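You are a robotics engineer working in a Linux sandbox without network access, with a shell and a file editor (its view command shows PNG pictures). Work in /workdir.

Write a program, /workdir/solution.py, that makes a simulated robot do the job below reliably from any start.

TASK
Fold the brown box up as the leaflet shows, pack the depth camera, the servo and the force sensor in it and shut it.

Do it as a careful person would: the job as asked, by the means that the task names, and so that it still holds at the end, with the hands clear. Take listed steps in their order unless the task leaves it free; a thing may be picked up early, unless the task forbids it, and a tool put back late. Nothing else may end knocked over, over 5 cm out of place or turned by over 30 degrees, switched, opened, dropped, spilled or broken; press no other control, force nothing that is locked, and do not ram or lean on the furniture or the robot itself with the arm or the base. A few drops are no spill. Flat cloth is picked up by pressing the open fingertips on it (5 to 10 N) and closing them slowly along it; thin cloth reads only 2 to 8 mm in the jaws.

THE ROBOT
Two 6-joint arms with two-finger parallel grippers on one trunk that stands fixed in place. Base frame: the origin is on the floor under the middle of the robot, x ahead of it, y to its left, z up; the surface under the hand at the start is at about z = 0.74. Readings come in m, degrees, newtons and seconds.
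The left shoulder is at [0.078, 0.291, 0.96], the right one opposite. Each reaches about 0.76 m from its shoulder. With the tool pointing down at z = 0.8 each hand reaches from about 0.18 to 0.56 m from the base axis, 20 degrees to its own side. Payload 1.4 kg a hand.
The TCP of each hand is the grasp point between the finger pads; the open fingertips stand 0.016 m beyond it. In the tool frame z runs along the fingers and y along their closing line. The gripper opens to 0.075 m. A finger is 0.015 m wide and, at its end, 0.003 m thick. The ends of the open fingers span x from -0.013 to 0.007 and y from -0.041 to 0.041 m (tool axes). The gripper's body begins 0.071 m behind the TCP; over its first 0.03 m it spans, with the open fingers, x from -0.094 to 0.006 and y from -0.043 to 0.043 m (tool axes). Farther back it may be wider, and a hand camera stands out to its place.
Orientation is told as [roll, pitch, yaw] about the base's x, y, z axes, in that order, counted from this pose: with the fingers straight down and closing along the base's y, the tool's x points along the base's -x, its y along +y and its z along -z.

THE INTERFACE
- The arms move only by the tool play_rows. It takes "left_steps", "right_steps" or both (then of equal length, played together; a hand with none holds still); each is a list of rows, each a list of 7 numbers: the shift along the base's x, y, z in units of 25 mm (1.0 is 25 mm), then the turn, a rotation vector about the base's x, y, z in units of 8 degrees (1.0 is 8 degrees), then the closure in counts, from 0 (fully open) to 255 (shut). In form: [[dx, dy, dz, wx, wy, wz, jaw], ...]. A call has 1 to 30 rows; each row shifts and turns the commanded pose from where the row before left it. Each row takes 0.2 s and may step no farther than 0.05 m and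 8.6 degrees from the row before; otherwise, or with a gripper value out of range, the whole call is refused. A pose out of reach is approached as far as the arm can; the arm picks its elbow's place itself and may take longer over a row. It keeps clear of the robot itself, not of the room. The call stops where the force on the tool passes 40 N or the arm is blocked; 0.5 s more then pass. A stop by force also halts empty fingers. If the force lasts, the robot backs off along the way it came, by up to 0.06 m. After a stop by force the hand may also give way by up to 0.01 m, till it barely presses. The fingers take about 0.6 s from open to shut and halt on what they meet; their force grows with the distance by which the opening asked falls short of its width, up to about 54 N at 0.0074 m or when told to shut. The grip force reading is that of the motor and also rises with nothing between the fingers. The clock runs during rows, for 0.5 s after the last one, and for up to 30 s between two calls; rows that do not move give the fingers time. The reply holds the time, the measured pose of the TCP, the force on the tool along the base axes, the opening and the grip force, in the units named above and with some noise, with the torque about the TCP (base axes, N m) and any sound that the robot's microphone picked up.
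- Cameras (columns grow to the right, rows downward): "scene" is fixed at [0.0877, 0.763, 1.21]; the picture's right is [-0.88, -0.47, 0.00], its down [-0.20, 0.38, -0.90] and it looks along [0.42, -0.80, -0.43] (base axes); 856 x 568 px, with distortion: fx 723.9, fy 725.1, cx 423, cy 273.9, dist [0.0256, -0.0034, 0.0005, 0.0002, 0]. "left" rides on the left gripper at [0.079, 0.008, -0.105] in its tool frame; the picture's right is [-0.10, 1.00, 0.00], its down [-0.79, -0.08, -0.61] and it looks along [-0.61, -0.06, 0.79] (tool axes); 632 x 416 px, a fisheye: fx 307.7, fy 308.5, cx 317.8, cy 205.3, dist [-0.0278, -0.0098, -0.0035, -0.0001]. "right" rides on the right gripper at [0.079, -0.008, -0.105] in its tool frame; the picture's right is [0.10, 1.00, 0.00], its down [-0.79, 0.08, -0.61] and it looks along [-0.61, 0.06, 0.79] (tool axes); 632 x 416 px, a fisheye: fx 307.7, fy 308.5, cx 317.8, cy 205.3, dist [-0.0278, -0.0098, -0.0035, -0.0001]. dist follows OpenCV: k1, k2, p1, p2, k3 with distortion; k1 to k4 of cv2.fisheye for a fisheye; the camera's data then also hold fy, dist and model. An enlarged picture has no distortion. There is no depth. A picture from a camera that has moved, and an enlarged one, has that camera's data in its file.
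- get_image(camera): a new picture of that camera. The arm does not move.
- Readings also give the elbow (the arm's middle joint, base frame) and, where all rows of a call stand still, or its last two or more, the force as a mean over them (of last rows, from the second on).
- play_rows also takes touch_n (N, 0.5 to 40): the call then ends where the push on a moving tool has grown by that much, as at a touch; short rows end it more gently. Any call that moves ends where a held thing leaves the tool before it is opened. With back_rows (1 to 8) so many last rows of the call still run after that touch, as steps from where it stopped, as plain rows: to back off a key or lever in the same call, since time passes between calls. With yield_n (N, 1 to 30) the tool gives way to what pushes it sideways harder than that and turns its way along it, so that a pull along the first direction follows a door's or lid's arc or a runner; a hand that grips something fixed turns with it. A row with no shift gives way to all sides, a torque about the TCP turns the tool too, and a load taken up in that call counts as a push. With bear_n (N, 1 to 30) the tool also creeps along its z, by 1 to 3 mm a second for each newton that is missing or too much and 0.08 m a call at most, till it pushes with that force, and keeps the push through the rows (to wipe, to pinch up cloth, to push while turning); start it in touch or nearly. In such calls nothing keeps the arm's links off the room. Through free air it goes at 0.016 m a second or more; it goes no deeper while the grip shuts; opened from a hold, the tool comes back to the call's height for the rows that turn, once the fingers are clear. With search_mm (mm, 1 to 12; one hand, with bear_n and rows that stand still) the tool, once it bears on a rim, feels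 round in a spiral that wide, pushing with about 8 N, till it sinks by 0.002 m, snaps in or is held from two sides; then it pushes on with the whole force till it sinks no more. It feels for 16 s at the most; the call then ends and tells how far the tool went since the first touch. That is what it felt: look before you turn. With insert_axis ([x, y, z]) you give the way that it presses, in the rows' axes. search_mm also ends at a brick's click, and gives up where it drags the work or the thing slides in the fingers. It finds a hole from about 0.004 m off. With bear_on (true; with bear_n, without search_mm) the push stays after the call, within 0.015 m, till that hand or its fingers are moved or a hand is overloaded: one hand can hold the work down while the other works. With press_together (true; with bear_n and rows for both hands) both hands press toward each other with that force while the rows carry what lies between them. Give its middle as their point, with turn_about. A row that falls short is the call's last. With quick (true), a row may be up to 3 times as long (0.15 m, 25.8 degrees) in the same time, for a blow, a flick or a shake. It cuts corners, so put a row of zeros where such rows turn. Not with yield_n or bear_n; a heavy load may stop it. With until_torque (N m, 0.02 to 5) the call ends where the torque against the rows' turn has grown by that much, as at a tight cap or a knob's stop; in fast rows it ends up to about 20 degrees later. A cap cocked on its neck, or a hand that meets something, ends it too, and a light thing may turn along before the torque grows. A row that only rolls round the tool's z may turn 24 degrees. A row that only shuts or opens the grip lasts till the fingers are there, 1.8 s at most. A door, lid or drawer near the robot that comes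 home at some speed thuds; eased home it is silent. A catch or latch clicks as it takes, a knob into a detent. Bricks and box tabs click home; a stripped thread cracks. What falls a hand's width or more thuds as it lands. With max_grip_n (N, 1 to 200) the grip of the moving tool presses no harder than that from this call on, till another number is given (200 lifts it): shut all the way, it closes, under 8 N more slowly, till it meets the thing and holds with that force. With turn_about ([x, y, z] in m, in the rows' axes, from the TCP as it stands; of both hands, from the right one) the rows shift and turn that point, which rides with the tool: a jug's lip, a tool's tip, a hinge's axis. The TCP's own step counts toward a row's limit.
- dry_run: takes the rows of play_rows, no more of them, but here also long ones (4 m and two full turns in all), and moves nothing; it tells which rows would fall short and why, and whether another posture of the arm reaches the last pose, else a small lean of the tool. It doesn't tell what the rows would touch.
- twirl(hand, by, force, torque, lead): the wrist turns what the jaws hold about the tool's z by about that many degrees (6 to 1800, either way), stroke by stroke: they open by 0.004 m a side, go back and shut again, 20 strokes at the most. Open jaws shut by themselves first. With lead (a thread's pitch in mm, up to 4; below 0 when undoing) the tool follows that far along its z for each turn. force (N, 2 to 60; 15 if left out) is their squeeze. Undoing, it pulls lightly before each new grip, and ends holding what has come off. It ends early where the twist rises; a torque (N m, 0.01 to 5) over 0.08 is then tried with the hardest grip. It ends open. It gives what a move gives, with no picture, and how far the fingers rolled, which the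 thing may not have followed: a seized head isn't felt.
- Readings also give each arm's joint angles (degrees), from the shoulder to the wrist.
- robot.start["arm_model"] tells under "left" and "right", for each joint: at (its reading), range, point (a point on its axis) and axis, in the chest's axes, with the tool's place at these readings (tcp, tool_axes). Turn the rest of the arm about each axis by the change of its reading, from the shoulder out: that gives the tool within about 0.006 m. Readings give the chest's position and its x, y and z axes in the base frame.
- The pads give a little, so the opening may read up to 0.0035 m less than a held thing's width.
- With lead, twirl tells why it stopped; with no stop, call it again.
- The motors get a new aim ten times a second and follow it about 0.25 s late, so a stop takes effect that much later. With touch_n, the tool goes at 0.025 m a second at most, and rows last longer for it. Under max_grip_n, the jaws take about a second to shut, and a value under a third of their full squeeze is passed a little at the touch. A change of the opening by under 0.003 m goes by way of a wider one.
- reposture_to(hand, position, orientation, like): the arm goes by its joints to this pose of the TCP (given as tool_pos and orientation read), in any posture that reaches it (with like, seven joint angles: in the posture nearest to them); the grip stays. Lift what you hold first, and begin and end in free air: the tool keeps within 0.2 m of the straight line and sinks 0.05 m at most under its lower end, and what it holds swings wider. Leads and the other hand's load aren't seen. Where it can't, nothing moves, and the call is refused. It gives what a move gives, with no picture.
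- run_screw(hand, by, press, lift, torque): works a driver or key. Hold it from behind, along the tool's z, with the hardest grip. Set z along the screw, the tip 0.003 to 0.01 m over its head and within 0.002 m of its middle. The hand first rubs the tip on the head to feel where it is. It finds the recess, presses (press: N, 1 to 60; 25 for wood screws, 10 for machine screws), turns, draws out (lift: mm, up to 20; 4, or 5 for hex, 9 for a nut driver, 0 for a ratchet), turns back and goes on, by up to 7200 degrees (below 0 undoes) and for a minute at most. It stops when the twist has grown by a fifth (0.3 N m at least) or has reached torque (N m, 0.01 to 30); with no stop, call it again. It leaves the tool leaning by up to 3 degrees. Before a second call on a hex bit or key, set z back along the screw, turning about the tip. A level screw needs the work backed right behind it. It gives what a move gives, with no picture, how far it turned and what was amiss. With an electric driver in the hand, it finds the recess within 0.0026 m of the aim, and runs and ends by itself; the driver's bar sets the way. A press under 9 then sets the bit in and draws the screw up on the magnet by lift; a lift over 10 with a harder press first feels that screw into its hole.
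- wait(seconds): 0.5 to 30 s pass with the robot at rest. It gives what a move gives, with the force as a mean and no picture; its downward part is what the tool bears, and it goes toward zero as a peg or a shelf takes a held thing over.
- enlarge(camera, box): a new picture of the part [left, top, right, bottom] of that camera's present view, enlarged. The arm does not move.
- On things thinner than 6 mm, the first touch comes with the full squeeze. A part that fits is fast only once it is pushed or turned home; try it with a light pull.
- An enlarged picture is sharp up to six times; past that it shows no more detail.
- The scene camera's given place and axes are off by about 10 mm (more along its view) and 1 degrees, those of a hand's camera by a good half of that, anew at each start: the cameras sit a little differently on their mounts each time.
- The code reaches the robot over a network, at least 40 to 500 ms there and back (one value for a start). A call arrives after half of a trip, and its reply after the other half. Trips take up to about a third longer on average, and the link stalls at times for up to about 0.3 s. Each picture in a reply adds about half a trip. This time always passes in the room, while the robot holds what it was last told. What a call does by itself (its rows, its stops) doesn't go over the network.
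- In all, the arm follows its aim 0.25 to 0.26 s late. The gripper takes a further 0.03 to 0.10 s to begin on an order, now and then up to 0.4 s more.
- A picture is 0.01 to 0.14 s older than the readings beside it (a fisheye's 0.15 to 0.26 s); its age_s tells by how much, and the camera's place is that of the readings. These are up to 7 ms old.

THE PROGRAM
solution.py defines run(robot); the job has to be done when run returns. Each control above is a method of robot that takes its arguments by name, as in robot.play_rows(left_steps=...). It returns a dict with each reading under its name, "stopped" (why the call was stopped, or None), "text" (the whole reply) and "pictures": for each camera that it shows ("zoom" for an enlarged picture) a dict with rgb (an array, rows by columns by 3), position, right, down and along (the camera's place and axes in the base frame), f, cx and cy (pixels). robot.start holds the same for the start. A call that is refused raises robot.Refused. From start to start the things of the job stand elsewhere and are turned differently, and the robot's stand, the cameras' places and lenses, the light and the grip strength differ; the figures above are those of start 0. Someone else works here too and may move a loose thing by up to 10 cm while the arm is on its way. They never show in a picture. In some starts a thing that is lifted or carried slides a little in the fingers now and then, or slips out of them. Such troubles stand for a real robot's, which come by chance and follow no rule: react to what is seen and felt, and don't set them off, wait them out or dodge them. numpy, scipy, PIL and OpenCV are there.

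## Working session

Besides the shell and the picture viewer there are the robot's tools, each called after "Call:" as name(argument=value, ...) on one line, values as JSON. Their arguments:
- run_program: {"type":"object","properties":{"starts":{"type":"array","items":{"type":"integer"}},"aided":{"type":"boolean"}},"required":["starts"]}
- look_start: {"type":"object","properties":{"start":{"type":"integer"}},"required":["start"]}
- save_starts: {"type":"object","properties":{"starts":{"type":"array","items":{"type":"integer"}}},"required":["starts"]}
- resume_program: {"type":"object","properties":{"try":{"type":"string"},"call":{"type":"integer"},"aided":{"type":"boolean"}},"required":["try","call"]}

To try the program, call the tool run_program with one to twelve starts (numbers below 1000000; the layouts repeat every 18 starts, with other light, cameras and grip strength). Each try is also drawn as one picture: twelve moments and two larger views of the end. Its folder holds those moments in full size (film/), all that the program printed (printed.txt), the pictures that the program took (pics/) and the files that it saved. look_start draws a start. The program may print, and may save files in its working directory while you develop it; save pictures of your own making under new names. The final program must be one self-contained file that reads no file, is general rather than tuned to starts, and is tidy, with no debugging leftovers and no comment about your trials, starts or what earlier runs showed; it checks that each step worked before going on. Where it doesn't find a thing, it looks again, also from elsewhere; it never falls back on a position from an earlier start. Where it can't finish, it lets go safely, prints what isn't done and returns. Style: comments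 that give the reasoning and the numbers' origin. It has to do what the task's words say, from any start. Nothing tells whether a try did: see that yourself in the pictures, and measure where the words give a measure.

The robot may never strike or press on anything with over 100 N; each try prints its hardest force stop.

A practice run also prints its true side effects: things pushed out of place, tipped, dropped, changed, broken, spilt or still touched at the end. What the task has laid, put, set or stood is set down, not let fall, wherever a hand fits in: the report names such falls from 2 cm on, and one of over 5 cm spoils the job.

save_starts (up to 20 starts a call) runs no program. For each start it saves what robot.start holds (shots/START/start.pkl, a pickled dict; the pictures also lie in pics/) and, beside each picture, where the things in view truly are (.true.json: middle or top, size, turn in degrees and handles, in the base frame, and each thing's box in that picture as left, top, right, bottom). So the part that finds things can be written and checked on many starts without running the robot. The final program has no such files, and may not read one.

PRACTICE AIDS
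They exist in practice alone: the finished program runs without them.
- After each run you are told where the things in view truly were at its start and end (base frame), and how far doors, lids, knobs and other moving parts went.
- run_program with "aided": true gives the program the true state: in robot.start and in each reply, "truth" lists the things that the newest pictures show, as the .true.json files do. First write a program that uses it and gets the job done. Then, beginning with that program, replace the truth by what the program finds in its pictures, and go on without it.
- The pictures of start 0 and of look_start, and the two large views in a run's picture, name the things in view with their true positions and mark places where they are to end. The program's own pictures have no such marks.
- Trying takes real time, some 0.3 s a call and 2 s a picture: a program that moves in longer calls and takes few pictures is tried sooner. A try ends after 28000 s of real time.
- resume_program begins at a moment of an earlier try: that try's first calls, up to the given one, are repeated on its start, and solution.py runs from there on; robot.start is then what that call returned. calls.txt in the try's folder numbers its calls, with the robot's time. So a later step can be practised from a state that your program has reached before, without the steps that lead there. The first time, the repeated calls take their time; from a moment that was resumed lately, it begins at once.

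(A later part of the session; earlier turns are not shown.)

Call:
run_program(starts=[54,55,56,57,61,62,64,65,66,68,69,71], aided=true)

```text
start 54: the program ran to its end; ended at 2310 s after 1241 calls; force stops 0; side effects: none; picture: runs/070_start54/film.png
truly, at the start (base frame, m): brown box middle [0.514, 0.03, 0.741], turned -169.0 degrees; depth camera middle [0.509, -0.331, 0.75], turned 34.0 degrees; brown box inside top [0.514, 0.028, 0.743], turned -169.0 degrees; servo middle [0.501, 0.39, 0.75], turned -44.0 degrees; force sensor middle [0.416, 0.334, 0.749], turned 169.0 degrees; brown box right back ear middle [0.42, -0.082, 0.741], turned to 0.0 degrees (shut 90.0, open 0.0); brown box right side middle [0.402, 0.008, 0.741], turned to 0.0 degrees (shut 90.0, open 0.0); brown box right lid wing middle [0.447, -0.168, 0.741], turned to 0.0 degrees (shut 90.0, open 0.0); brown box right front ear middle [0.384, 0.1, 0.741], turned to -0.0 degrees (shut 90.0, open 0.0); brown box back wall middle [0.532, -0.06, 0.741], turned to -0.0 degrees (shut 90.0, open 0.0); brown box inner wall middle [0.486, 0.17, 0.741], turned to 0.0 degrees (shut 90.0, open 0.0); brown box wall top middle [0.491, 0.145, 0.741], turned to 0.0 degrees (shut 90.0, open 0.0); brown box lid middle [0.548, -0.145, 0.741], turned to -0.0 degrees (shut 90.0, open 0.0); brown box front wall middle [0.496, 0.12, 0.741], turned to -0.0 degrees (shut 90.0, open 0.0); brown box lid flap middle [0.564, -0.226, 0.741], turned to 0.0 degrees (shut 90.0, open 0.0); brown box left back ear middle [0.643, -0.038, 0.741], turned to 0.0 degrees (shut 90.0, open 0.0)
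truly, at the end (base frame, m): brown box middle [0.409, 0.074, 0.741], turned -175.0 degrees; brown box wall top middle [0.403, 0.14, 0.787], turned to 82.8 degrees (shut 90.0, open 0.0); brown box front wall middle [0.402, 0.143, 0.764], turned to 89.4 degrees (shut 90.0, open 0.0); brown box inner wall middle [0.403, 0.136, 0.765], turned to 96.3 degrees (shut 90.0, open 0.0); brown box lid flap middle [0.403, 0.131, 0.768], turned to 86.6 degrees (shut 90.0, open 0.0); brown box right side middle [0.317, 0.065, 0.764], turned to 89.2 degrees (shut 90.0, open 0.0); brown box right lid wing middle [0.322, 0.061, 0.77], turned to 88.1 degrees (shut 90.0, open 0.0); brown box lid middle [0.409, 0.067, 0.786], turned to 92.9 degrees (shut 90.0, open 0.0)
truly, parts that move: brown box right back ear turns from 90 (shut) to 0 (open) degrees: 0 at the start, -13.8 to 149.9 on the way, 89.3 at the end; brown box right side turns from 90 (shut) to 0 (open) degrees: 0 at the start, 0 to 141 on the way, 89.2 at the end; brown box right lid wing turns from 90 (shut) to 0 (open) degrees: 0 at the start, 0 to 148.5 on the way, 88.1 at the end; brown box right front ear turns from 90 (shut) to 0 (open) degrees: -0 at the start, -13.8 to 154.4 on the way, 89.6 at the end; brown box back wall turns from 90 (shut) to 0 (open) degrees: -0 at the start, -0.6 to 90.6 on the way, 87.2 at the end; brown box inner wall turns from 90 (shut) to 0 (open) degrees: 0 at the start, -0.2 to 109.3 on the way, 96.3 at the end; brown box wall top turns from 90 (shut) to 0 (open) degrees: 0 at the start, -0.3 to 97.8 on the way, 82.8 at the end; brown box lid turns from 90 (shut) to 0 (open) degrees: -0 at the start, -2.1 to 93 on the way, 92.9 at the end
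pack the force sensor: the fingers met something on their way to the force sensor; looking again

start 55: the program ran to its end; ended at 2297 s after 1261 calls; force stops 1, the hardest at 40 N; side effects: none; picture: runs/070_start55/film.png
truly, at the start (base frame, m): brown box middle [0.336, -0.061, 0.741], turned -153.0 degrees; depth camera middle [0.356, -0.464, 0.75], turned -171.0 degrees; brown box inside top [0.337, -0.062, 0.743], turned -153.0 degrees; servo middle [0.499, 0.259, 0.75], turned -87.0 degrees; force sensor middle [0.574, 0.187, 0.749], turned 70.0 degrees; brown box back wall middle [0.378, -0.142, 0.741], turned to -0.0 degrees (shut 90.0, open 0.0); brown box right back ear middle [0.277, -0.194, 0.741], turned to 0.0 degrees (shut 90.0, open 0.0); brown box right side middle [0.235, -0.113, 0.741], turned to 0.0 degrees (shut 90.0, open 0.0); brown box inner wall middle [0.27, 0.066, 0.741], turned to 0.0 degrees (shut 90.0, open 0.0); brown box wall top middle [0.282, 0.044, 0.741], turned to -0.0 degrees (shut 90.0, open 0.0); brown box front wall middle [0.294, 0.021, 0.741], turned to -0.0 degrees (shut 90.0, open 0.0); brown box lid middle [0.418, -0.219, 0.741], turned to -0.0 degrees (shut 90.0, open 0.0); brown box right lid wing middle [0.327, -0.269, 0.741], turned to 0.0 degrees (shut 90.0, open 0.0); brown box left front ear middle [0.394, 0.075, 0.741], turned to -0.0 degrees (shut 90.0, open 0.0); brown box right front ear middle [0.191, -0.029, 0.741], turned to -0.0 degrees (shut 90.0, open 0.0); brown box left back ear middle [0.479, -0.089, 0.741], turned to 0.0 degrees (shut 90.0, open 0.0)
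truly, at the end (base frame, m): brown box middle [0.447, 0.046, 0.741], turned -174.0 degrees; depth camera middle [0.449, 0.028, 0.753], turned -171.0 degrees; brown box inside top [0.447, 0.045, 0.743], turned -174.0 degrees; servo middle [0.488, 0.069, 0.753], turned 4.0 degrees; force sensor middle [0.406, 0.06, 0.752], turned -10.0 degrees; brown box lid flap middle [0.452, -0.003, 0.913], turned to 28.1 degrees (shut 90.0, open 0.0); brown box lid middle [0.455, -0.032, 0.839], turned to 53.4 degrees (shut 90.0, open 0.0); brown box right lid wing middle [0.367, -0.024, 0.837], turned to 90.0 degrees (shut 90.0, open 0.0); brown box left lid wing middle [0.539, -0.007, 0.837], turned to 93.3 degrees (shut 90.0, open 0.0); brown box wall top middle [0.441, 0.112, 0.787], turned to 84.0 degrees (shut 90.0, open 0.0); brown box back wall middle [0.455, -0.036, 0.759], turned to 52.3 degrees (shut 90.0, open 0.0); brown box right back ear middle [0.388, -0.025, 0.763], turned to 91.4 degrees (shut 90.0, open 0.0); brown box front wall middle [0.441, 0.115, 0.764], turned to 89.4 degrees (shut 90.0, open 0.0); brown box inner wall middle [0.441, 0.108, 0.765], turned to 95.0 degrees (shut 90.0, open 0.0); brown box left back ear middle [0.519, -0.013, 0.763], turned to 88.5 degrees (shut 90.0, open 0.0); brown box right side middle [0.357, 0.038, 0.764], turned to 91.7 degrees (shut 90.0, open 0.0)
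truly, parts that move: brown box back wall turns from 90 (shut) to 0 (open) degrees: -0 at the start, -0.6 to 90.6 on the way, 52.3 at the end; brown box right back ear turns from 90 (shut) to 0 (open) degrees: 0 at the start, -10.7 to 153.9 on the way, 91.4 at the end; brown box right side turns from 90 (shut) to 0 (open) degrees: 0 at the start, 0 to 139.6 on the way, 91.7 at the end; brown box inner wall turns from 90 (shut) to 0 (open) degrees: 0 at the start, 0 to 109.4 on the way, 95 at the end; brown box wall top turns from 90 (shut) to 0 (open) degrees: -0 at the start, -0.2 to 97.4 on the way, 84 at the end; brown box front wall turns from 90 (shut) to 0 (open) degrees: -0 at the start, -0.3 to 90.5 on the way, 89.4 at the end; brown box lid turns from 90 (shut) to 0 (open) degrees: -0 at the start, -0.2 to 88.5 on the way, 53.4 at the end; brown box right lid wing turns from 90 (shut) to 0 (open) degrees: 0 at the start, 0 to 151.3 on the way, 90 at the end
shut the lid: the box is not as it was expected; looking again
shut the lid: the box is not to be seen; looking again
shut the lid: the box is not to be seen; looking again
shut the lid: the box is not to be seen; looking again

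start 56: the program ran to its end; ended at 2160 s after 1173 calls; force stops 0; side effects: none; picture: runs/070_start56/film.png
truly, at the start (base frame, m): brown box middle [0.456, 0.055, 0.741], turned -166.0 degrees; depth camera middle [0.454, -0.442, 0.75], turned 69.0 degrees; brown box inside top [0.456, 0.053, 0.743], turned -166.0 degrees; servo middle [0.433, 0.245, 0.75], turned -137.0 degrees; force sensor middle [0.553, 0.273, 0.749], turned -71.0 degrees; brown box right back ear middle [0.367, -0.061, 0.741], turned to 0.0 degrees (shut 90.0, open 0.0); brown box right lid wing middle [0.398, -0.145, 0.741], turned to 0.0 degrees (shut 90.0, open 0.0); brown box right side middle [0.345, 0.028, 0.741], turned to 0.0 degrees (shut 90.0, open 0.0); brown box back wall middle [0.478, -0.034, 0.741], turned to -0.0 degrees (shut 90.0, open 0.0); brown box lid middle [0.498, -0.118, 0.741], turned to -0.0 degrees (shut 90.0, open 0.0); brown box right front ear middle [0.323, 0.119, 0.741], turned to -0.0 degrees (shut 90.0, open 0.0); brown box lid flap middle [0.518, -0.198, 0.741], turned to 0.0 degrees (shut 90.0, open 0.0); brown box front wall middle [0.434, 0.144, 0.741], turned to -0.0 degrees (shut 90.0, open 0.0); brown box left lid wing middle [0.6, -0.096, 0.741], turned to 0.0 degrees (shut 90.0, open 0.0); brown box left back ear middle [0.588, -0.006, 0.741], turned to 0.0 degrees (shut 90.0, open 0.0); brown box wall top middle [0.428, 0.169, 0.741], turned to -0.0 degrees (shut 90.0, open 0.0)
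truly, at the end (base frame, m): brown box middle [0.406, 0.071, 0.742], turned 180.0 degrees; depth camera middle [0.454, -0.442, 0.75], turned 69.0 degrees; brown box inside top [0.406, 0.069, 0.743], turned 180.0 degrees; servo middle [0.425, 0.326, 0.75], turned -138.0 degrees; force sensor middle [0.553, 0.273, 0.749], turned -71.0 degrees; brown box wall top middle [0.406, 0.137, 0.787], turned to 80.3 degrees (shut 90.0, open 0.0); brown box front wall middle [0.406, 0.14, 0.764], turned to 89.4 degrees (shut 90.0, open 0.0); brown box inner wall middle [0.406, 0.133, 0.766], turned to 98.6 degrees (shut 90.0, open 0.0); brown box left front ear middle [0.47, 0.137, 0.765], turned to 89.6 degrees (shut 90.0, open 0.0); brown box lid flap middle [0.404, -0.179, 0.758], turned to 64.0 degrees (shut 90.0, open 0.0); brown box lid middle [0.405, -0.107, 0.741], turned to 0.0 degrees (shut 90.0, open 0.0); brown box right lid wing middle [0.317, -0.109, 0.758], turned to 87.3 degrees (shut 90.0, open 0.0); brown box right back ear middle [0.339, 0.005, 0.765], turned to 88.2 degrees (shut 90.0, open 0.0); brown box left back ear middle [0.472, 0.005, 0.765], turned to 89.3 degrees (shut 90.0, open 0.0); brown box back wall middle [0.405, -0.021, 0.742], turned to -0.0 degrees (shut 90.0, open 0.0); brown box left lid wing middle [0.508, -0.111, 0.742], turned to 0.5 degrees (shut 90.0, open 0.0)
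truly, parts that move: brown box right back ear turns from 90 (shut) to 0 (open) degrees: 0 at the start, -9.3 to 152.3 on the way, 88.2 at the end; brown box right lid wing turns from 90 (shut) to 0 (open) degrees: 0 at the start, 0 to 147.5 on the way, 87.3 at the end; brown box right side turns from 90 (shut) to 0 (open) degrees: 0 at the start, 0 to 138.9 on the way, 88.7 at the end; brown box back wall turns from 90 (shut) to 0 (open) degrees: -0 at the start, -0.5 to 0.6 on the way, -0 at the end; brown box lid turns from 90 (shut) to 0 (open) degrees: -0 at the start, -0.3 to 0.1 on the way, 0 at the end; brown box right front ear turns from 90 (shut) to 0 (open) degrees: -0 at the start, -9.3 to 152.4 on the way, 89.6 at the end; brown box lid flap turns from 90 (shut) to 0 (open) degrees: 0 at the start, 0 to 108.9 on the way, 64 at the end; brown box front wall turns from 90 (shut) to 0 (open) degrees: -0 at the start, -0.3 to 90.9 on the way, 89.4 at the end
fold a wing in: the box is not as it was expected; looking again
fold a wing in: the box is not as it was expected; looking again
fold a wing in: the box is not as it was expected; looking again
fold a wing in: the box is not as it was expected; looking again
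fold a wing in: the box is not as it was expected; looking again
fold a wing in: the box is not as it was expected; looking again
fold a wing in: the box is not as it was expected; looking again
fold a wing in: the box is not as it was expected; looking again
fold a wing in: the box is not as it was expected; looking again
fold a wing in: the box is not as it was expected; looking again
fold a wing in: the box is not as it was expected; looking again
fold a wing in: the box is not as it was expected; looking again
fold a wing in: the box is not as it was expected; looking again
fold a wing in: the box is not as it was expected; looking again

start 57: the program ran to its end; ended at 1252 s after 811 calls; force stops 4, the hardest at 43 N; side effects: kit is still touched; picture: runs/070_start57/film.png
truly, at the start (base frame, m): brown box middle [0.336, 0.061, 0.741], turned -155.0 degrees; depth camera middle [0.436, -0.336, 0.75], turned 10.0 degrees; brown box inside top [0.337, 0.059, 0.743], turned -155.0 degrees; servo middle [0.368, 0.387, 0.75], turned -136.0 degrees; force sensor middle [0.251, 0.277, 0.749], turned -132.0 degrees; brown box right back ear middle [0.27, -0.07, 0.741], turned to 0.0 degrees (shut 90.0, open 0.0); brown box right side middle [0.232, 0.013, 0.741], turned to 0.0 degrees (shut 90.0, open 0.0); brown box back wall middle [0.374, -0.023, 0.741], turned to -0.0 degrees (shut 90.0, open 0.0); brown box right lid wing middle [0.317, -0.147, 0.741], turned to 0.0 degrees (shut 90.0, open 0.0); brown box left front ear middle [0.4, 0.194, 0.741], turned to -0.0 degrees (shut 90.0, open 0.0); brown box lid middle [0.41, -0.101, 0.741], turned to -0.0 degrees (shut 90.0, open 0.0); brown box inner wall middle [0.276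, 0.191, 0.741], turned to 0.0 degrees (shut 90.0, open 0.0); brown box wall top middle [0.287, 0.168, 0.741], turned to -0.0 degrees (shut 90.0, open 0.0); brown box right front ear middle [0.193, 0.099, 0.741], turned to -0.0 degrees (shut 90.0, open 0.0); brown box front wall middle [0.297, 0.144, 0.741], turned to -0.0 degrees (shut 90.0, open 0.0); brown box left side middle [0.44, 0.109, 0.741], turned to 0.0 degrees (shut 90.0, open 0.0)
truly, at the end (base frame, m): brown box middle [0.402, 0.067, 0.741], turned -171.0 degrees; brown box inside top [0.403, 0.066, 0.743], turned -171.0 degrees; servo middle [0.368, 0.387, 0.75], turned -136.0 degrees; force sensor middle [0.251, 0.277, 0.749], turned -132.0 degrees; brown box right back ear middle [0.338, -0.011, 0.772], turned to 88.0 degrees (shut 90.0, open 0.0); brown box right side middle [0.304, 0.051, 0.763], turned to 68.9 degrees (shut 90.0, open 0.0); brown box inner wall middle [0.389, 0.152, 0.805], turned to 18.9 degrees (shut 90.0, open 0.0); brown box back wall middle [0.417, -0.023, 0.742], turned to 0.1 degrees (shut 90.0, open 0.0); brown box wall top middle [0.387, 0.162, 0.781], turned to 42.3 degrees (shut 90.0, open 0.0); brown box right front ear middle [0.32, 0.121, 0.773], turned to 89.7 degrees (shut 90.0, open 0.0); brown box front wall middle [0.389, 0.149, 0.76], turned to 53.4 degrees (shut 90.0, open 0.0); brown box left back ear middle [0.481, 0.013, 0.767], turned to 88.3 degrees (shut 90.0, open 0.0); brown box left front ear middle [0.457, 0.142, 0.767], turned to 92.2 degrees (shut 90.0, open 0.0); brown box left side middle [0.495, 0.082, 0.764], turned to 83.8 degrees (shut 90.0, open 0.0); brown box lid middle [0.431, -0.109, 0.742], turned to -0.1 degrees (shut 90.0, open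 0.0); brown box right lid wing middle [0.329, -0.128, 0.742], turned to 0.2 degrees (shut 90.0, open 0.0)
truly, parts that move: brown box right back ear turns from 90 (shut) to 0 (open) degrees: 0 at the start, -14.6 to 152.5 on the way, 88 at the end; brown box right side turns from 90 (shut) to 0 (open) degrees: 0 at the start, 0 to 141.4 on the way, 68.9 at the end; brown box back wall turns from 90 (shut) to 0 (open) degrees: -0 at the start, -0.5 to 0.2 on the way, 0.1 at the end; brown box right lid wing turns from 90 (shut) to 0 (open) degrees: 0 at the start, 0 to 0.3 on the way, 0.2 at the end; brown box left front ear turns from 90 (shut) to 0 (open) degrees: -0 at the start, -13.1 to 157.9 on the way, 92.2 at the end; brown box lid turns from 90 (shut) to 0 (open) degrees: -0 at the start, -0.1 to 0.4 on the way, -0.1 at the end; brown box inner wall turns from 90 (shut) to 0 (open) degrees: 0 at the start, 0 to 42.9 on the way, 18.9 at the end; brown box wall top turns from 90 (shut) to 0 (open) degrees: -0 at the start, -0.6 to 79 on the way, 42.3 at the end
lay the box straight: the left hand does not come to bear on the box; looking again
fold a side up: the left arm was held up on its way; looking again

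start 61: the program ran to its end; ended at 2440 s after 1312 calls; force stops 0; side effects: none; picture: runs/070_start61/film.png
truly, at the start (base frame, m): brown box middle [0.424, 0.095, 0.741], turned -169.0 degrees; depth camera middle [0.313, -0.358, 0.75], turned -71.0 degrees; brown box inside top [0.424, 0.094, 0.743], turned -169.0 degrees; servo middle [0.23, 0.261, 0.75], turned 149.0 degrees; force sensor middle [0.318, 0.269, 0.749], turned -122.0 degrees; brown box right front ear middle [0.295, 0.167, 0.741], turned to -0.0 degrees (shut 90.0, open 0.0); brown box inner wall middle [0.398, 0.236, 0.741], turned to 0.0 degrees (shut 90.0, open 0.0); brown box wall top middle [0.402, 0.211, 0.741], turned to -0.0 degrees (shut 90.0, open 0.0); brown box front wall middle [0.407, 0.186, 0.741], turned to -0.0 degrees (shut 90.0, open 0.0); brown box right back ear middle [0.329, -0.015, 0.741], turned to 0.0 degrees (shut 90.0, open 0.0); brown box right lid wing middle [0.355, -0.102, 0.741], turned to 0.0 degrees (shut 90.0, open 0.0); brown box right side middle [0.312, 0.074, 0.741], turned to 0.0 degrees (shut 90.0, open 0.0); brown box left front ear middle [0.519, 0.209, 0.741], turned to -0.0 degrees (shut 90.0, open 0.0); brown box back wall middle [0.441, 0.005, 0.741], turned to -0.0 degrees (shut 90.0, open 0.0); brown box lid middle [0.457, -0.08, 0.741], turned to -0.0 degrees (shut 90.0, open 0.0); brown box left side middle [0.536, 0.116, 0.741], turned to 0.0 degrees (shut 90.0, open 0.0)
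truly, at the end (base frame, m): brown box middle [0.431, 0.097, 0.741], turned -175.0 degrees; depth camera middle [0.438, 0.069, 0.753], turned 16.0 degrees; brown box inside top [0.432, 0.095, 0.743], turned -175.0 degrees; servo middle [0.385, 0.104, 0.753], turned 168.0 degrees; force sensor middle [0.466, 0.116, 0.752], turned 113.0 degrees; brown box lid flap middle [0.436, 0.05, 0.913], turned to 20.8 degrees (shut 90.0, open 0.0); brown box wall top middle [0.425, 0.162, 0.787], turned to 85.2 degrees (shut 90.0, open 0.0); brown box right lid wing middle [0.349, 0.029, 0.836], turned to 87.3 degrees (shut 90.0, open 0.0); brown box lid middle [0.438, 0.02, 0.838], turned to 55.3 degrees (shut 90.0, open 0.0); brown box inner wall middle [0.426, 0.159, 0.765], turned to 93.8 degrees (shut 90.0, open 0.0); brown box front wall middle [0.425, 0.166, 0.764], turned to 89.4 degrees (shut 90.0, open 0.0); brown box left lid wing middle [0.524, 0.044, 0.836], turned to 87.3 degrees (shut 90.0, open 0.0); brown box right side middle [0.341, 0.088, 0.764], turned to 90.5 degrees (shut 90.0, open 0.0); brown box left side middle [0.522, 0.105, 0.764], turned to 90.5 degrees (shut 90.0, open 0.0); brown box right back ear middle [0.372, 0.024, 0.764], turned to 88.1 degrees (shut 90.0, open 0.0); brown box left back ear middle [0.503, 0.036, 0.764], turned to 88.4 degrees (shut 90.0, open 0.0)
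truly, parts that move: brown box right front ear turns from 90 (shut) to 0 (open) degrees: -0 at the start, -10.9 to 153.7 on the way, 89.6 at the end; brown box inner wall turns from 90 (shut) to 0 (open) degrees: 0 at the start, 0 to 109.1 on the way, 93.8 at the end; brown box wall top turns from 90 (shut) to 0 (open) degrees: -0 at the start, -0.4 to 97.3 on the way, 85.2 at the end; brown box front wall turns from 90 (shut) to 0 (open) degrees: -0 at the start, -0.3 to 90.6 on the way, 89.4 at the end; brown box right back ear turns from 90 (shut) to 0 (open) degrees: 0 at the start, -10.9 to 150.9 on the way, 88.1 at the end; brown box right lid wing turns from 90 (shut) to 0 (open) degrees: 0 at the start, 0 to 155.2 on the way, 87.3 at the end; brown box right side turns from 90 (shut) to 0 (open) degrees: 0 at the start, 0 to 139.7 on the way, 90.5 at the end; brown box left front ear turns from 90 (shut) to 0 (open) degrees: -0 at the start, -22.1 to 156.2 on the way, 89.6 at the end
shut the lid: the box is not as it was expected; looking again
shut the lid: the box is not as it was expected; looking again
shut the lid: the box is not as it was expected; looking again
shut the lid: the box is not as it was expected; looking again

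start 62: the program ran to its end; ended at 2915 s after 1443 calls; force stops 7, the hardest at 45 N; side effects: none; picture: runs/070_start62/film.png
truly, at the start (base frame, m): brown box middle [0.519, 0.061, 0.741], turned -154.0 degrees; depth camera middle [0.641, -0.317, 0.75], turned 135.0 degrees; brown box inside top [0.52, 0.059, 0.743], turned -154.0 degrees; servo middle [0.43, 0.274, 0.75], turned -47.0 degrees; force sensor middle [0.315, 0.235, 0.749], turned 98.0 degrees; brown box right front ear middle [0.375, 0.095, 0.741], turned to -0.0 degrees (shut 90.0, open 0.0); brown box inner wall middle [0.456, 0.189, 0.741], turned to 0.0 degrees (shut 90.0, open 0.0); brown box wall top middle [0.467, 0.166, 0.741], turned to -0.0 degrees (shut 90.0, open 0.0); brown box right side middle [0.416, 0.01, 0.741], turned to 0.0 degrees (shut 90.0, open 0.0); brown box right back ear middle [0.457, -0.071, 0.741], turned to 0.0 degrees (shut 90.0, open 0.0); brown box front wall middle [0.479, 0.143, 0.741], turned to -0.0 degrees (shut 90.0, open 0.0); brown box right lid wing middle [0.505, -0.148, 0.741], turned to 0.0 degrees (shut 90.0, open 0.0); brown box left front ear middle [0.58, 0.196, 0.741], turned to -0.0 degrees (shut 90.0, open 0.0); brown box back wall middle [0.559, -0.022, 0.741], turned to -0.0 degrees (shut 90.0, open 0.0); brown box lid middle [0.597, -0.099, 0.741], turned to -0.0 degrees (shut 90.0, open 0.0); brown box left side middle [0.622, 0.111, 0.741], turned to 0.0 degrees (shut 90.0, open 0.0)
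truly, at the end (base frame, m): brown box middle [0.43, 0.073, 0.741], turned -177.0 degrees; brown box inside top [0.43, 0.071, 0.743], turned -177.0 degrees; servo middle [0.47, 0.095, 0.753], turned 3.0 degrees; force sensor middle [0.387, 0.088, 0.752], turned 15.0 degrees; brown box lid flap middle [0.427, 0.129, 0.803], turned to 88.5 degrees (shut 90.0, open 0.0); brown box wall top middle [0.426, 0.139, 0.786], turned to 95.1 degrees (shut 90.0, open 0.0); brown box lid middle [0.43, 0.062, 0.804], turned to 78.9 degrees (shut 90.0, open 0.0); brown box front wall middle [0.426, 0.142, 0.764], turned to 89.3 degrees (shut 90.0, open 0.0); brown box right lid wing middle [0.342, 0.064, 0.788], turned to 87.7 degrees (shut 90.0, open 0.0); brown box back wall middle [0.434, 0.002, 0.764], turned to 85.5 degrees (shut 90.0, open 0.0); brown box left lid wing middle [0.515, 0.074, 0.788], turned to 94.6 degrees (shut 90.0, open 0.0); brown box right side middle [0.338, 0.068, 0.764], turned to 89.8 degrees (shut 90.0, open 0.0); brown box left side middle [0.521, 0.078, 0.764], turned to 89.8 degrees (shut 90.0, open 0.0)
truly, parts that move: brown box right front ear turns from 90 (shut) to 0 (open) degrees: -0 at the start, -11.4 to 150.3 on the way, 89.6 at the end; brown box inner wall turns from 90 (shut) to 0 (open) degrees: 0 at the start, 0 to 109.8 on the way, 84.1 at the end; brown box wall top turns from 90 (shut) to 0 (open) degrees: -0 at the start, -0.9 to 97.4 on the way, 95.1 at the end; brown box right side turns from 90 (shut) to 0 (open) degrees: 0 at the start, 0 to 139.9 on the way, 89.8 at the end; brown box right back ear turns from 90 (shut) to 0 (open) degrees: 0 at the start, -11.4 to 147.8 on the way, 89.3 at the end; brown box front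 wall turns from 90 (shut) to 0 (open) degrees: -0 at the start, -0.3 to 90.6 on the way, 89.3 at the end; brown box right lid wing turns from 90 (shut) to 0 (open) degrees: 0 at the start, 0 to 149.9 on the way, 87.7 at the end; brown box left front ear turns from 90 (shut) to 0 (open) degrees: -0 at the start, -7.3 to 153.5 on the way, 89.6 at the end
set the servo aside: the right arm was held up on its way; looking again

start 64: the program ran to its end; ended at 2288 s after 1285 calls; force stops 2, the hardest at 40 N; side effects: none; picture: runs/070_start64/film.png
truly, at the start (base frame, m): brown box middle [0.493, 0.011, 0.741], turned 176.0 degrees; depth camera middle [0.416, -0.321, 0.75], turned 99.0 degrees; brown box inside top [0.493, 0.009, 0.743], turned 176.0 degrees; servo middle [0.582, 0.249, 0.75], turned 117.0 degrees; force sensor middle [0.451, 0.274, 0.749], turned -155.0 degrees; brown box right back ear middle [0.373, -0.072, 0.741], turned to 0.0 degrees (shut 90.0, open 0.0); brown box right lid wing middle [0.376, -0.162, 0.741], turned to 0.0 degrees (shut 90.0, open 0.0); brown box right side middle [0.379, 0.019, 0.741], turned to 0.0 degrees (shut 90.0, open 0.0); brown box back wall middle [0.486, -0.081, 0.741], turned to -0.0 degrees (shut 90.0, open 0.0); brown box right front ear middle [0.386, 0.113, 0.741], turned to -0.0 degrees (shut 90.0, open 0.0); brown box lid middle [0.48, -0.167, 0.741], turned to -0.0 degrees (shut 90.0, open 0.0); brown box lid flap middle [0.474, -0.249, 0.741], turned to 0.0 degrees (shut 90.0, open 0.0); brown box front wall middle [0.499, 0.102, 0.741], turned to -0.0 degrees (shut 90.0, open 0.0); brown box wall top middle [0.501, 0.128, 0.741], turned to -0.0 degrees (shut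 90.0, open 0.0); brown box inner wall middle [0.503, 0.154, 0.741], turned to 0.0 degrees (shut 90.0, open 0.0); brown box left lid wing middle [0.584, -0.177, 0.741], turned to 0.0 degrees (shut 90.0, open 0.0)
truly, at the end (base frame, m): brown box wall top middle [0.416, 0.165, 0.787], turned to 81.0 degrees (shut 90.0, open 0.0); brown box front wall middle [0.416, 0.169, 0.764], turned to 89.4 degrees (shut 90.0, open 0.0); brown box lid flap middle [0.416, 0.157, 0.776], turned to 89.0 degrees (shut 90.0, open 0.0); brown box inner wall middle [0.416, 0.162, 0.765], turned to 97.9 degrees (shut 90.0, open 0.0); brown box right lid wing middle [0.329, 0.095, 0.773], turned to 88.4 degrees (shut 90.0, open 0.0); brown box right side middle [0.324, 0.099, 0.764], turned to 88.7 degrees (shut 90.0, open 0.0); brown box lid middle [0.416, 0.092, 0.79], turned to 89.8 degrees (shut 90.0, open 0.0)
truly, parts that move: brown box right back ear turns from 90 (shut) to 0 (open) degrees: 0 at the start, -8.8 to 147.9 on the way, 89.3 at the end; brown box right lid wing turns from 90 (shut) to 0 (open) degrees: 0 at the start, 0 to 149.3 on the way, 88.4 at the end; brown box right side turns from 90 (shut) to 0 (open) degrees: 0 at the start, 0 to 138.8 on the way, 88.7 at the end; brown box back wall turns from 90 (shut) to 0 (open) degrees: -0 at the start, -0.7 to 90.6 on the way, 86.9 at the end; brown box right front ear turns from 90 (shut) to 0 (open) degrees: -0 at the start, -8.8 to 152.4 on the way, 89.6 at the end; brown box lid turns from 90 (shut) to 0 (open) degrees: -0 at the start, -0.4 to 89.8 on the way, 89.8 at the end; brown box lid flap turns from 90 (shut) to 0 (open) degrees: 0 at the start, 0 to 109.4 on the way, 89 at the end; brown box front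 wall turns from 90 (shut) to 0 (open) degrees: -0 at the start, -0.3 to 90.5 on the way, 89.4 at the end
fold a wing in: the box is not as it was expected; looking again
fold a wing in: the box is not as it was expected; looking again
fold a wing in: the box is not as it was expected; looking again
pack the depth camera: the fingers met something on their way to the depth camera; looking again

start 65: the program ran to its end; ended at 2697 s after 1248 calls; force stops 0; side effects: none; picture: runs/070_start65/film.png
truly, at the start (base frame, m): brown box middle [0.453, -0.004, 0.741], turned -24.0 degrees; depth camera middle [0.295, -0.354, 0.75], turned -50.0 degrees; brown box inside top [0.453, -0.002, 0.743], turned -24.0 degrees; servo middle [0.266, 0.202, 0.75], turned 32.0 degrees; force sensor middle [0.45, 0.329, 0.749], turned -95.0 degrees; brown box left back ear middle [0.385, 0.126, 0.741], turned to 0.0 degrees (shut 90.0, open 0.0); brown box left lid wing middle [0.43, 0.204, 0.741], turned to 0.0 degrees (shut 90.0, open 0.0); brown box left side middle [0.348, 0.042, 0.741], turned to 0.0 degrees (shut 90.0, open 0.0); brown box left front ear middle [0.31, -0.044, 0.741], turned to -0.0 degrees (shut 90.0, open 0.0); brown box lid middle [0.524, 0.16, 0.741], turned to -0.0 degrees (shut 90.0, open 0.0); brown box back wall middle [0.489, 0.081, 0.741], turned to -0.0 degrees (shut 90.0, open 0.0); brown box lid flap middle [0.557, 0.235, 0.741], turned to 0.0 degrees (shut 90.0, open 0.0); brown box wall top middle [0.406, -0.111, 0.741], turned to -0.0 degrees (shut 90.0, open 0.0); brown box inner wall middle [0.395, -0.135, 0.741], turned to 0.0 degrees (shut 90.0, open 0.0); brown box front wall middle [0.416, -0.088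, 0.741], turned to -0.0 degrees (shut 90.0, open 0.0); brown box right lid wing middle [0.62, 0.121, 0.741], turned to 0.0 degrees (shut 90.0, open 0.0)
truly, at the end (base frame, m): brown box middle [0.408, -0.086, 0.741], turned -5.0 degrees; brown box lid flap middle [0.403, -0.142, 0.803], turned to 88.4 degrees (shut 90.0, open 0.0); brown box wall top middle [0.402, -0.152, 0.786], turned to 94.8 degrees (shut 90.0, open 0.0); brown box lid middle [0.409, -0.075, 0.804], turned to 78.9 degrees (shut 90.0, open 0.0); brown box front wall middle [0.402, -0.155, 0.764], turned to 89.3 degrees (shut 90.0, open 0.0); brown box left lid wing middle [0.321, -0.075, 0.788], turned to 88.1 degrees (shut 90.0, open 0.0); brown box left side middle [0.317, -0.078, 0.764], turned to 89.7 degrees (shut 90.0, open 0.0); brown box right side middle [0.5, -0.094, 0.764], turned to 89.7 degrees (shut 90.0, open 0.0); brown box back wall middle [0.415, -0.015, 0.764], turned to 85.5 degrees (shut 90.0, open 0.0); leaflet middle [0.729, -0.096, 0.873], turned -97.0 degrees
truly, parts that move: brown box left back ear turns from 90 (shut) to 0 (open) degrees: 0 at the start, -14.8 to 148.8 on the way, 89.2 at the end; brown box left lid wing turns from 90 (shut) to 0 (open) degrees: 0 at the start, 0 to 151.2 on the way, 88.1 at the end; brown box left side turns from 90 (shut) to 0 (open) degrees: 0 at the start, 0 to 141.6 on the way, 89.7 at the end; brown box left front ear turns from 90 (shut) to 0 (open) degrees: -0 at the start, -14.9 to 152.5 on the way, 89.6 at the end; brown box lid turns from 90 (shut) to 0 (open) degrees: -0 at the start, -0.7 to 79.1 on the way, 78.9 at the end; brown box back wall turns from 90 (shut) to 0 (open) degrees: -0 at the start, -0.9 to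 90.6 on the way, 85.5 at the end; brown box lid flap turns from 90 (shut) to 0 (open) degrees: 0 at the start, 0 to 111 on the way, 88.4 at the end; brown box wall top turns from 90 (shut) to 0 (open) degrees: -0 at the start, -0.1 to 97.6 on the way, 94.8 at the end
pack the servo: the servo is not where it was expected; looking again
shut the lid: the box is not as it was expected; looking again
shut the lid: the box is not as it was expected; looking again
shut the lid: the box is not as it was expected; looking again
shut the lid: the box is not as it was expected; looking again

start 66: the program ran to its end; ended at 413 s after 227 calls; force stops 3, the hardest at 58 N; side effects: none; picture: runs/070_start66/film.png
truly, at the start (base frame, m): brown box middle [0.445, -0.088, 0.741], turned 174.0 degrees; depth camera middle [0.4, -0.495, 0.75], turned -95.0 degrees; brown box inside top [0.445, -0.09, 0.743], turned 174.0 degrees; servo middle [0.335, 0.106, 0.75], turned 89.0 degrees; force sensor middle [0.443, 0.105, 0.749], turned -168.0 degrees; brown box lid flap middle [0.418, -0.347, 0.741], turned to 0.0 degrees (shut 90.0, open 0.0); brown box lid middle [0.427, -0.266, 0.741], turned to -0.0 degrees (shut 90.0, open 0.0); brown box right front ear middle [0.341, 0.017, 0.741], turned to -0.0 degrees (shut 90.0, open 0.0); brown box right lid wing middle [0.323, -0.258, 0.741], turned to 0.0 degrees (shut 90.0, open 0.0); brown box inner wall middle [0.46, 0.054, 0.741], turned to 0.0 degrees (shut 90.0, open 0.0); brown box wall top middle [0.457, 0.029, 0.741], turned to -0.0 degrees (shut 90.0, open 0.0); brown box back wall middle [0.436, -0.179, 0.741], turned to -0.0 degrees (shut 90.0, open 0.0); brown box front wall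 middle [0.455, 0.003, 0.741], turned to -0.0 degrees (shut 90.0, open 0.0); brown box left lid wing middle [0.53, -0.279, 0.741], turned to 0.0 degrees (shut 90.0, open 0.0); brown box right back ear middle [0.322, -0.167, 0.741], turned to 0.0 degrees (shut 90.0, open 0.0); brown box right side middle [0.331, -0.076, 0.741], turned to 0.0 degrees (shut 90.0, open 0.0)
truly, at the end (base frame, m): brown box middle [0.537, 0.019, 0.741], turned -166.0 degrees; depth camera middle [0.4, -0.495, 0.75], turned -95.0 degrees; brown box inside top [0.537, 0.017, 0.743], turned -166.0 degrees; servo middle [0.349, 0.315, 0.75], turned 88.0 degrees; force sensor middle [0.45, 0.315, 0.749], turned -168.0 degrees; brown box right side middle [0.442, -0.005, 0.763], turned to 73.8 degrees (shut 90.0, open 0.0); brown box right back ear middle [0.464, -0.094, 0.763], turned to 0.3 degrees (shut 90.0, open 0.0); brown box right front ear middle [0.419, 0.086, 0.763], turned to 0.1 degrees (shut 90.0, open 0.0); brown box back wall middle [0.559, -0.07, 0.742], turned to 0.0 degrees (shut 90.0, open 0.0); brown box front wall middle [0.514, 0.108, 0.742], turned to 0.5 degrees (shut 90.0, open 0.0); brown box wall top middle [0.508, 0.133, 0.742], turned to -0.1 degrees (shut 90.0, open 0.0); brown box right lid wing middle [0.481, -0.182, 0.742], turned to 0.4 degrees (shut 90.0, open 0.0); brown box inner wall middle [0.501, 0.157, 0.742], turned to -0.2 degrees (shut 90.0, open 0.0); brown box lid middle [0.581, -0.154, 0.742], turned to -0.0 degrees (shut 90.0, open 0.0); brown box left side middle [0.647, 0.047, 0.742], turned to 0.2 degrees (shut 90.0, open 0.0); brown box left back ear middle [0.669, -0.041, 0.742], turned to 0.2 degrees (shut 90.0, open 0.0)
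truly, parts that move: brown box lid flap turns from 90 (shut) to 0 (open) degrees: 0 at the start, 0 to 0.4 on the way, 0.4 at the end; brown box lid turns from 90 (shut) to 0 (open) degrees: -0 at the start, -0.3 to 0.1 on the way, -0 at the end; brown box right front ear turns from 90 (shut) to 0 (open) degrees: -0 at the start, -0 to 0.3 on the way, 0.1 at the end; brown box right lid wing turns from 90 (shut) to 0 (open) degrees: 0 at the start, 0 to 0.4 on the way, 0.4 at the end; brown box inner wall turns from 90 (shut) to 0 (open) degrees: 0 at the start, -0.2 to 0.2 on the way, -0.2 at the end; brown box wall top turns from 90 (shut) to 0 (open) degrees: -0 at the start, -0.2 to -0 on the way, -0.1 at the end; brown box back wall turns from 90 (shut) to 0 (open) degrees: -0 at the start, -0.1 to 0.7 on the way, 0 at the end; brown box front wall turns from 90 (shut) to 0 (open) degrees: -0 at the start, -0.1 to 0.6 on the way, 0.5 at the end
fold a side up: the left arm cannot reach its place; looking again
fold a side up: the left arm cannot reach its place; looking again
fold a side up: the left arm cannot reach its place; looking again
fold a side up: the left arm cannot reach its place; looking again
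fold a side up: the left arm cannot reach its place; looking again
fold a side up: the left arm cannot reach its place; looking again
fold a side up: the left arm cannot reach its place; looking again
fold a side up: the left arm cannot reach its place; looking again
fold a side up: the left arm cannot reach its place; looking again
fold a side up: the left arm cannot reach its place; looking again
fold a side up: the left arm cannot reach its place; looking again

start 68: the program ran to its end; ended at 2282 s after 1174 calls; force stops 1, the hardest at 40 N; side effects: none; picture: runs/070_start68/film.png
truly, at the start (base frame, m): brown box middle [0.411, 0.175, 0.741], turned -153.0 degrees; depth camera middle [0.312, -0.189, 0.75], turned 159.0 degrees; brown box inside top [0.412, 0.174, 0.743], turned -153.0 degrees; servo middle [0.294, 0.412, 0.75], turned 102.0 degrees; force sensor middle [0.386, 0.39, 0.749], turned 120.0 degrees; brown box right back ear middle [0.351, 0.042, 0.741], turned to 0.0 degrees (shut 90.0, open 0.0); brown box right side middle [0.309, 0.123, 0.741], turned to 0.0 degrees (shut 90.0, open 0.0); brown box right lid wing middle [0.401, -0.033, 0.741], turned to 0.0 degrees (shut 90.0, open 0.0); brown box inner wall middle [0.346, 0.303, 0.741], turned to 0.0 degrees (shut 90.0, open 0.0); brown box back wall middle [0.453, 0.094, 0.741], turned to -0.0 degrees (shut 90.0, open 0.0); brown box wall top middle [0.357, 0.28, 0.741], turned to -0.0 degrees (shut 90.0, open 0.0); brown box right front ear middle [0.267, 0.207, 0.741], turned to -0.0 degrees (shut 90.0, open 0.0); brown box lid middle [0.492, 0.017, 0.741], turned to -0.0 degrees (shut 90.0, open 0.0); brown box front wall middle [0.369, 0.257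, 0.741], turned to -0.0 degrees (shut 90.0, open 0.0); brown box left front ear middle [0.469, 0.311, 0.741], turned to -0.0 degrees (shut 90.0, open 0.0); brown box lid flap middle [0.53, -0.056, 0.741], turned to 0.0 degrees (shut 90.0, open 0.0)
truly, at the end (base frame, m): brown box middle [0.407, 0.065, 0.741], turned -177.0 degrees; brown box wall top middle [0.403, 0.131, 0.787], turned to 83.0 degrees (shut 90.0, open 0.0); brown box front wall middle [0.403, 0.134, 0.764], turned to 89.4 degrees (shut 90.0, open 0.0); brown box inner wall middle [0.403, 0.127, 0.765], turned to 96.2 degrees (shut 90.0, open 0.0); brown box lid flap middle [0.404, 0.123, 0.769], turned to 86.7 degrees (shut 90.0, open 0.0); brown box right side middle [0.315, 0.06, 0.764], turned to 89.1 degrees (shut 90.0, open 0.0); brown box right lid wing middle [0.32, 0.056, 0.77], turned to 89.4 degrees (shut 90.0, open 0.0); brown box lid middle [0.407, 0.058, 0.787], turned to 92.6 degrees (shut 90.0, open 0.0)
truly, parts that move: brown box right back ear turns from 90 (shut) to 0 (open) degrees: 0 at the start, -8.7 to 151 on the way, 89.3 at the end; brown box right side turns from 90 (shut) to 0 (open) degrees: 0 at the start, 0 to 138.8 on the way, 89.1 at the end; brown box right lid wing turns from 90 (shut) to 0 (open) degrees: 0 at the start, 0 to 152.1 on the way, 89.4 at the end; brown box inner wall turns from 90 (shut) to 0 (open) degrees: 0 at the start, 0 to 109.6 on the way, 96.2 at the end; brown box back wall turns from 90 (shut) to 0 (open) degrees: -0 at the start, -0.6 to 90.6 on the way, 87.1 at the end; brown box wall top turns from 90 (shut) to 0 (open) degrees: -0 at the start, -0.4 to 98 on the way, 83 at the end; brown box right front ear turns from 90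 (shut) to 0 (open) degrees: -0 at the start, -8.7 to 150.9 on the way, 89.6 at the end; brown box lid turns from 90 (shut) to 0 (open) degrees: -0 at the start, -0.2 to 92.8 on the way, 92.6 at the end

start 69: the program ran to its end; ended at 2625 s after 1529 calls; force stops 2, the hardest at 40 N; side effects: none; picture: runs/070_start69/film.png
truly, at the start (base frame, m): brown box middle [0.471, 0.121, 0.741], turned 149.0 degrees; depth camera middle [0.448, -0.325, 0.75], turned 0.0 degrees; brown box inside top [0.471, 0.12, 0.743], turned 149.0 degrees; servo middle [0.664, 0.267, 0.75], turned -82.0 degrees; force sensor middle [0.397, 0.311, 0.749], turned -55.0 degrees; brown box right lid wing middle [0.289, 0.02, 0.741], turned to 0.0 degrees (shut 90.0, open 0.0); brown box right side middle [0.374, 0.18, 0.741], turned to 0.0 degrees (shut 90.0, open 0.0); brown box lid flap middle [0.337, -0.102, 0.741], turned to 0.0 degrees (shut 90.0, open 0.0); brown box lid middle [0.379, -0.031, 0.741], turned to -0.0 degrees (shut 90.0, open 0.0); brown box right front ear middle [0.422, 0.261, 0.741], turned to -0.0 degrees (shut 90.0, open 0.0); brown box right back ear middle [0.327, 0.102, 0.741], turned to 0.0 degrees (shut 90.0, open 0.0); brown box back wall middle [0.424, 0.043, 0.741], turned to -0.0 degrees (shut 90.0, open 0.0); brown box left lid wing middle [0.467, -0.087, 0.741], turned to 0.0 degrees (shut 90.0, open 0.0); brown box front wall middle [0.519, 0.2, 0.741], turned to -0.0 degrees (shut 90.0, open 0.0); brown box wall top middle [0.532, 0.222, 0.741], turned to -0.0 degrees (shut 90.0, open 0.0); brown box inner wall middle [0.545, 0.244, 0.741], turned to 0.0 degrees (shut 90.0, open 0.0)
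truly, at the end (base frame, m): brown box middle [0.426, 0.089, 0.741], turned -176.0 degrees; depth camera middle [0.431, 0.058, 0.753], turned 10.0 degrees; brown box inside top [0.426, 0.088, 0.743], turned -176.0 degrees; servo middle [0.466, 0.099, 0.753], turned -175.0 degrees; force sensor middle [0.384, 0.102, 0.752], turned -142.0 degrees; brown box lid flap middle [0.429, 0.038, 0.914], turned to 26.4 degrees (shut 90.0, open 0.0); brown box lid middle [0.431, 0.009, 0.839], turned to 52.8 degrees (shut 90.0, open 0.0); brown box wall top middle [0.422, 0.155, 0.787], turned to 82.8 degrees (shut 90.0, open 0.0); brown box right lid wing middle [0.342, 0.021, 0.837], turned to 86.9 degrees (shut 90.0, open 0.0); brown box front wall middle [0.421, 0.159, 0.764], turned to 89.4 degrees (shut 90.0, open 0.0); brown box inner wall middle [0.422, 0.151, 0.765], turned to 96.2 degrees (shut 90.0, open 0.0); brown box right front ear middle [0.359, 0.151, 0.764], turned to 89.6 degrees (shut 90.0, open 0.0); brown box left lid wing middle [0.517, 0.032, 0.837], turned to 89.4 degrees (shut 90.0, open 0.0); brown box right side middle [0.335, 0.083, 0.764], turned to 90.5 degrees (shut 90.0, open 0.0); brown box back wall middle [0.431, 0.007, 0.759], turned to 52.2 degrees (shut 90.0, open 0.0); brown box right back ear middle [0.364, 0.019, 0.764], turned to 88.7 degrees (shut 90.0, open 0.0)
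truly, parts that move: brown box right lid wing turns from 90 (shut) to 0 (open) degrees: 0 at the start, 0 to 147.6 on the way, 86.9 at the end; brown box right side turns from 90 (shut) to 0 (open) degrees: 0 at the start, 0 to 139.7 on the way, 90.5 at the end; brown box lid flap turns from 90 (shut) to 0 (open) degrees: 0 at the start, 0 to 84.6 on the way, 26.4 at the end; brown box lid turns from 90 (shut) to 0 (open) degrees: -0 at the start, -0.2 to 87.7 on the way, 52.8 at the end; brown box right front ear turns from 90 (shut) to 0 (open) degrees: -0 at the start, -11 to 153.6 on the way, 89.6 at the end; brown box right back ear turns from 90 (shut) to 0 (open) degrees: 0 at the start, -11 to 150.7 on the way, 88.7 at the end; brown box back wall turns from 90 (shut) to 0 (open) degrees: -0 at the start, -0.6 to 90.6 on the way, 52.2 at the end; brown box left lid wing turns from 90 (shut) to 0 (open) degrees: 0 at the start, 0 to 152.2 on the way, 89.4 at the end
fold a side up: the box is not as it was expected; looking again
fold a side up: the box is not as it was expected; looking again
fold a side up: the box is not as it was expected; looking again
fold a wing in: the box is not as it was expected; looking again
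fold a wing in: the box is not as it was expected; looking again
fold a wing in: the box is not as it was expected; looking again
fold a wing in: the box is not as it was expected; looking again
shut the lid: the box is not as it was expected; looking again
shut the lid: the box is not to be seen; looking again
shut the lid: the box is not to be seen; looking again
shut the lid: the box is not to be seen; looking again

start 71: the program ran to its end; ended at 2134 s after 1242 calls; force stops 4, the hardest at 47 N; side effects: none; picture: runs/070_start71/film.png
truly, at the start (base frame, m): brown box middle [0.486, 0.037, 0.741], turned 153.0 degrees; depth camera middle [0.566, -0.294, 0.75], turned 173.0 degrees; brown box inside top [0.485, 0.036, 0.743], turned 153.0 degrees; servo middle [0.688, 0.246, 0.75], turned 53.0 degrees; force sensor middle [0.47, 0.269, 0.749], turned -67.0 degrees; brown box right lid wing middle [0.311, -0.077, 0.741], turned to 0.0 degrees (shut 90.0, open 0.0); brown box right front ear middle [0.427, 0.173, 0.741], turned to -0.0 degrees (shut 90.0, open 0.0); brown box lid middle [0.405, -0.122, 0.741], turned to -0.0 degrees (shut 90.0, open 0.0); brown box lid flap middle [0.367, -0.195, 0.741], turned to 0.0 degrees (shut 90.0, open 0.0); brown box right back ear middle [0.343, 0.008, 0.741], turned to 0.0 degrees (shut 90.0, open 0.0); brown box right side middle [0.384, 0.089, 0.741], turned to 0.0 degrees (shut 90.0, open 0.0); brown box back wall middle [0.444, -0.045, 0.741], turned to -0.0 degrees (shut 90.0, open 0.0); brown box left lid wing middle [0.496, -0.171, 0.741], turned to 0.0 degrees (shut 90.0, open 0.0); brown box front wall middle [0.527, 0.119, 0.741], turned to -0.0 degrees (shut 90.0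, open 0.0); brown box wall top middle [0.539, 0.142, 0.741], turned to -0.0 degrees (shut 90.0, open 0.0); brown box inner wall middle [0.551, 0.165, 0.741], turned to 0.0 degrees (shut 90.0, open 0.0)
truly, at the end (base frame, m): brown box middle [0.458, 0.082, 0.741], turned -179.0 degrees; depth camera middle [0.566, -0.294, 0.75], turned 173.0 degrees; brown box inside top [0.458, 0.081, 0.743], turned -179.0 degrees; servo middle [0.688, 0.246, 0.75], turned 53.0 degrees; force sensor middle [0.461, 0.321, 0.749], turned -67.0 degrees; brown box lid flap middle [0.46, -0.1, 0.883], turned to 63.8 degrees (shut 90.0, open 0.0); brown box right lid wing middle [0.373, -0.053, 0.834], turned to 91.5 degrees (shut 90.0, open 0.0); brown box lid middle [0.459, -0.062, 0.82], turned to 0.6 degrees (shut 90.0, open 0.0); brown box wall top middle [0.457, 0.148, 0.787], turned to 81.4 degrees (shut 90.0, open 0.0); brown box left lid wing middle [0.545, -0.051, 0.834], turned to 94.8 degrees (shut 90.0, open 0.0); brown box right front ear middle [0.394, 0.148, 0.765], turned to 89.6 degrees (shut 90.0, open 0.0); brown box inner wall middle [0.457, 0.145, 0.765], turned to 97.6 degrees (shut 90.0, open 0.0); brown box front wall middle [0.457, 0.152, 0.764], turned to 89.4 degrees (shut 90.0, open 0.0); brown box right side middle [0.366, 0.081, 0.764], turned to 88.8 degrees (shut 90.0, open 0.0); brown box right back ear middle [0.392, 0.015, 0.764], turned to 87.2 degrees (shut 90.0, open 0.0); brown box back wall middle [0.459, -0.003, 0.758], turned to 45.8 degrees (shut 90.0, open 0.0)
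truly, parts that move: brown box right lid wing turns from 90 (shut) to 0 (open) degrees: 0 at the start, 0 to 153.9 on the way, 91.5 at the end; brown box right front ear turns from 90 (shut) to 0 (open) degrees: -0 at the start, -9.8 to 155.1 on the way, 89.6 at the end; brown box lid turns from 90 (shut) to 0 (open) degrees: -0 at the start, -0.2 to 11.2 on the way, 0.6 at the end; brown box lid flap turns from 90 (shut) to 0 (open) degrees: 0 at the start, 0 to 109.5 on the way, 63.8 at the end; brown box right back ear turns from 90 (shut) to 0 (open) degrees: 0 at the start, -9.8 to 149.3 on the way, 87.2 at the end; brown box right side turns from 90 (shut) to 0 (open) degrees: 0 at the start, 0 to 139.2 on the way, 88.8 at the end; brown box back wall turns from 90 (shut) to 0 (open) degrees: -0 at the start, -0.8 to 90.6 on the way, 45.8 at the end; brown box left lid wing turns from 90 (shut) to 0 (open) degrees: 0 at the start, 0 to 158.6 on the way, 94.8 at the end
fold a wing in: no posture reaches the work; looking again
```

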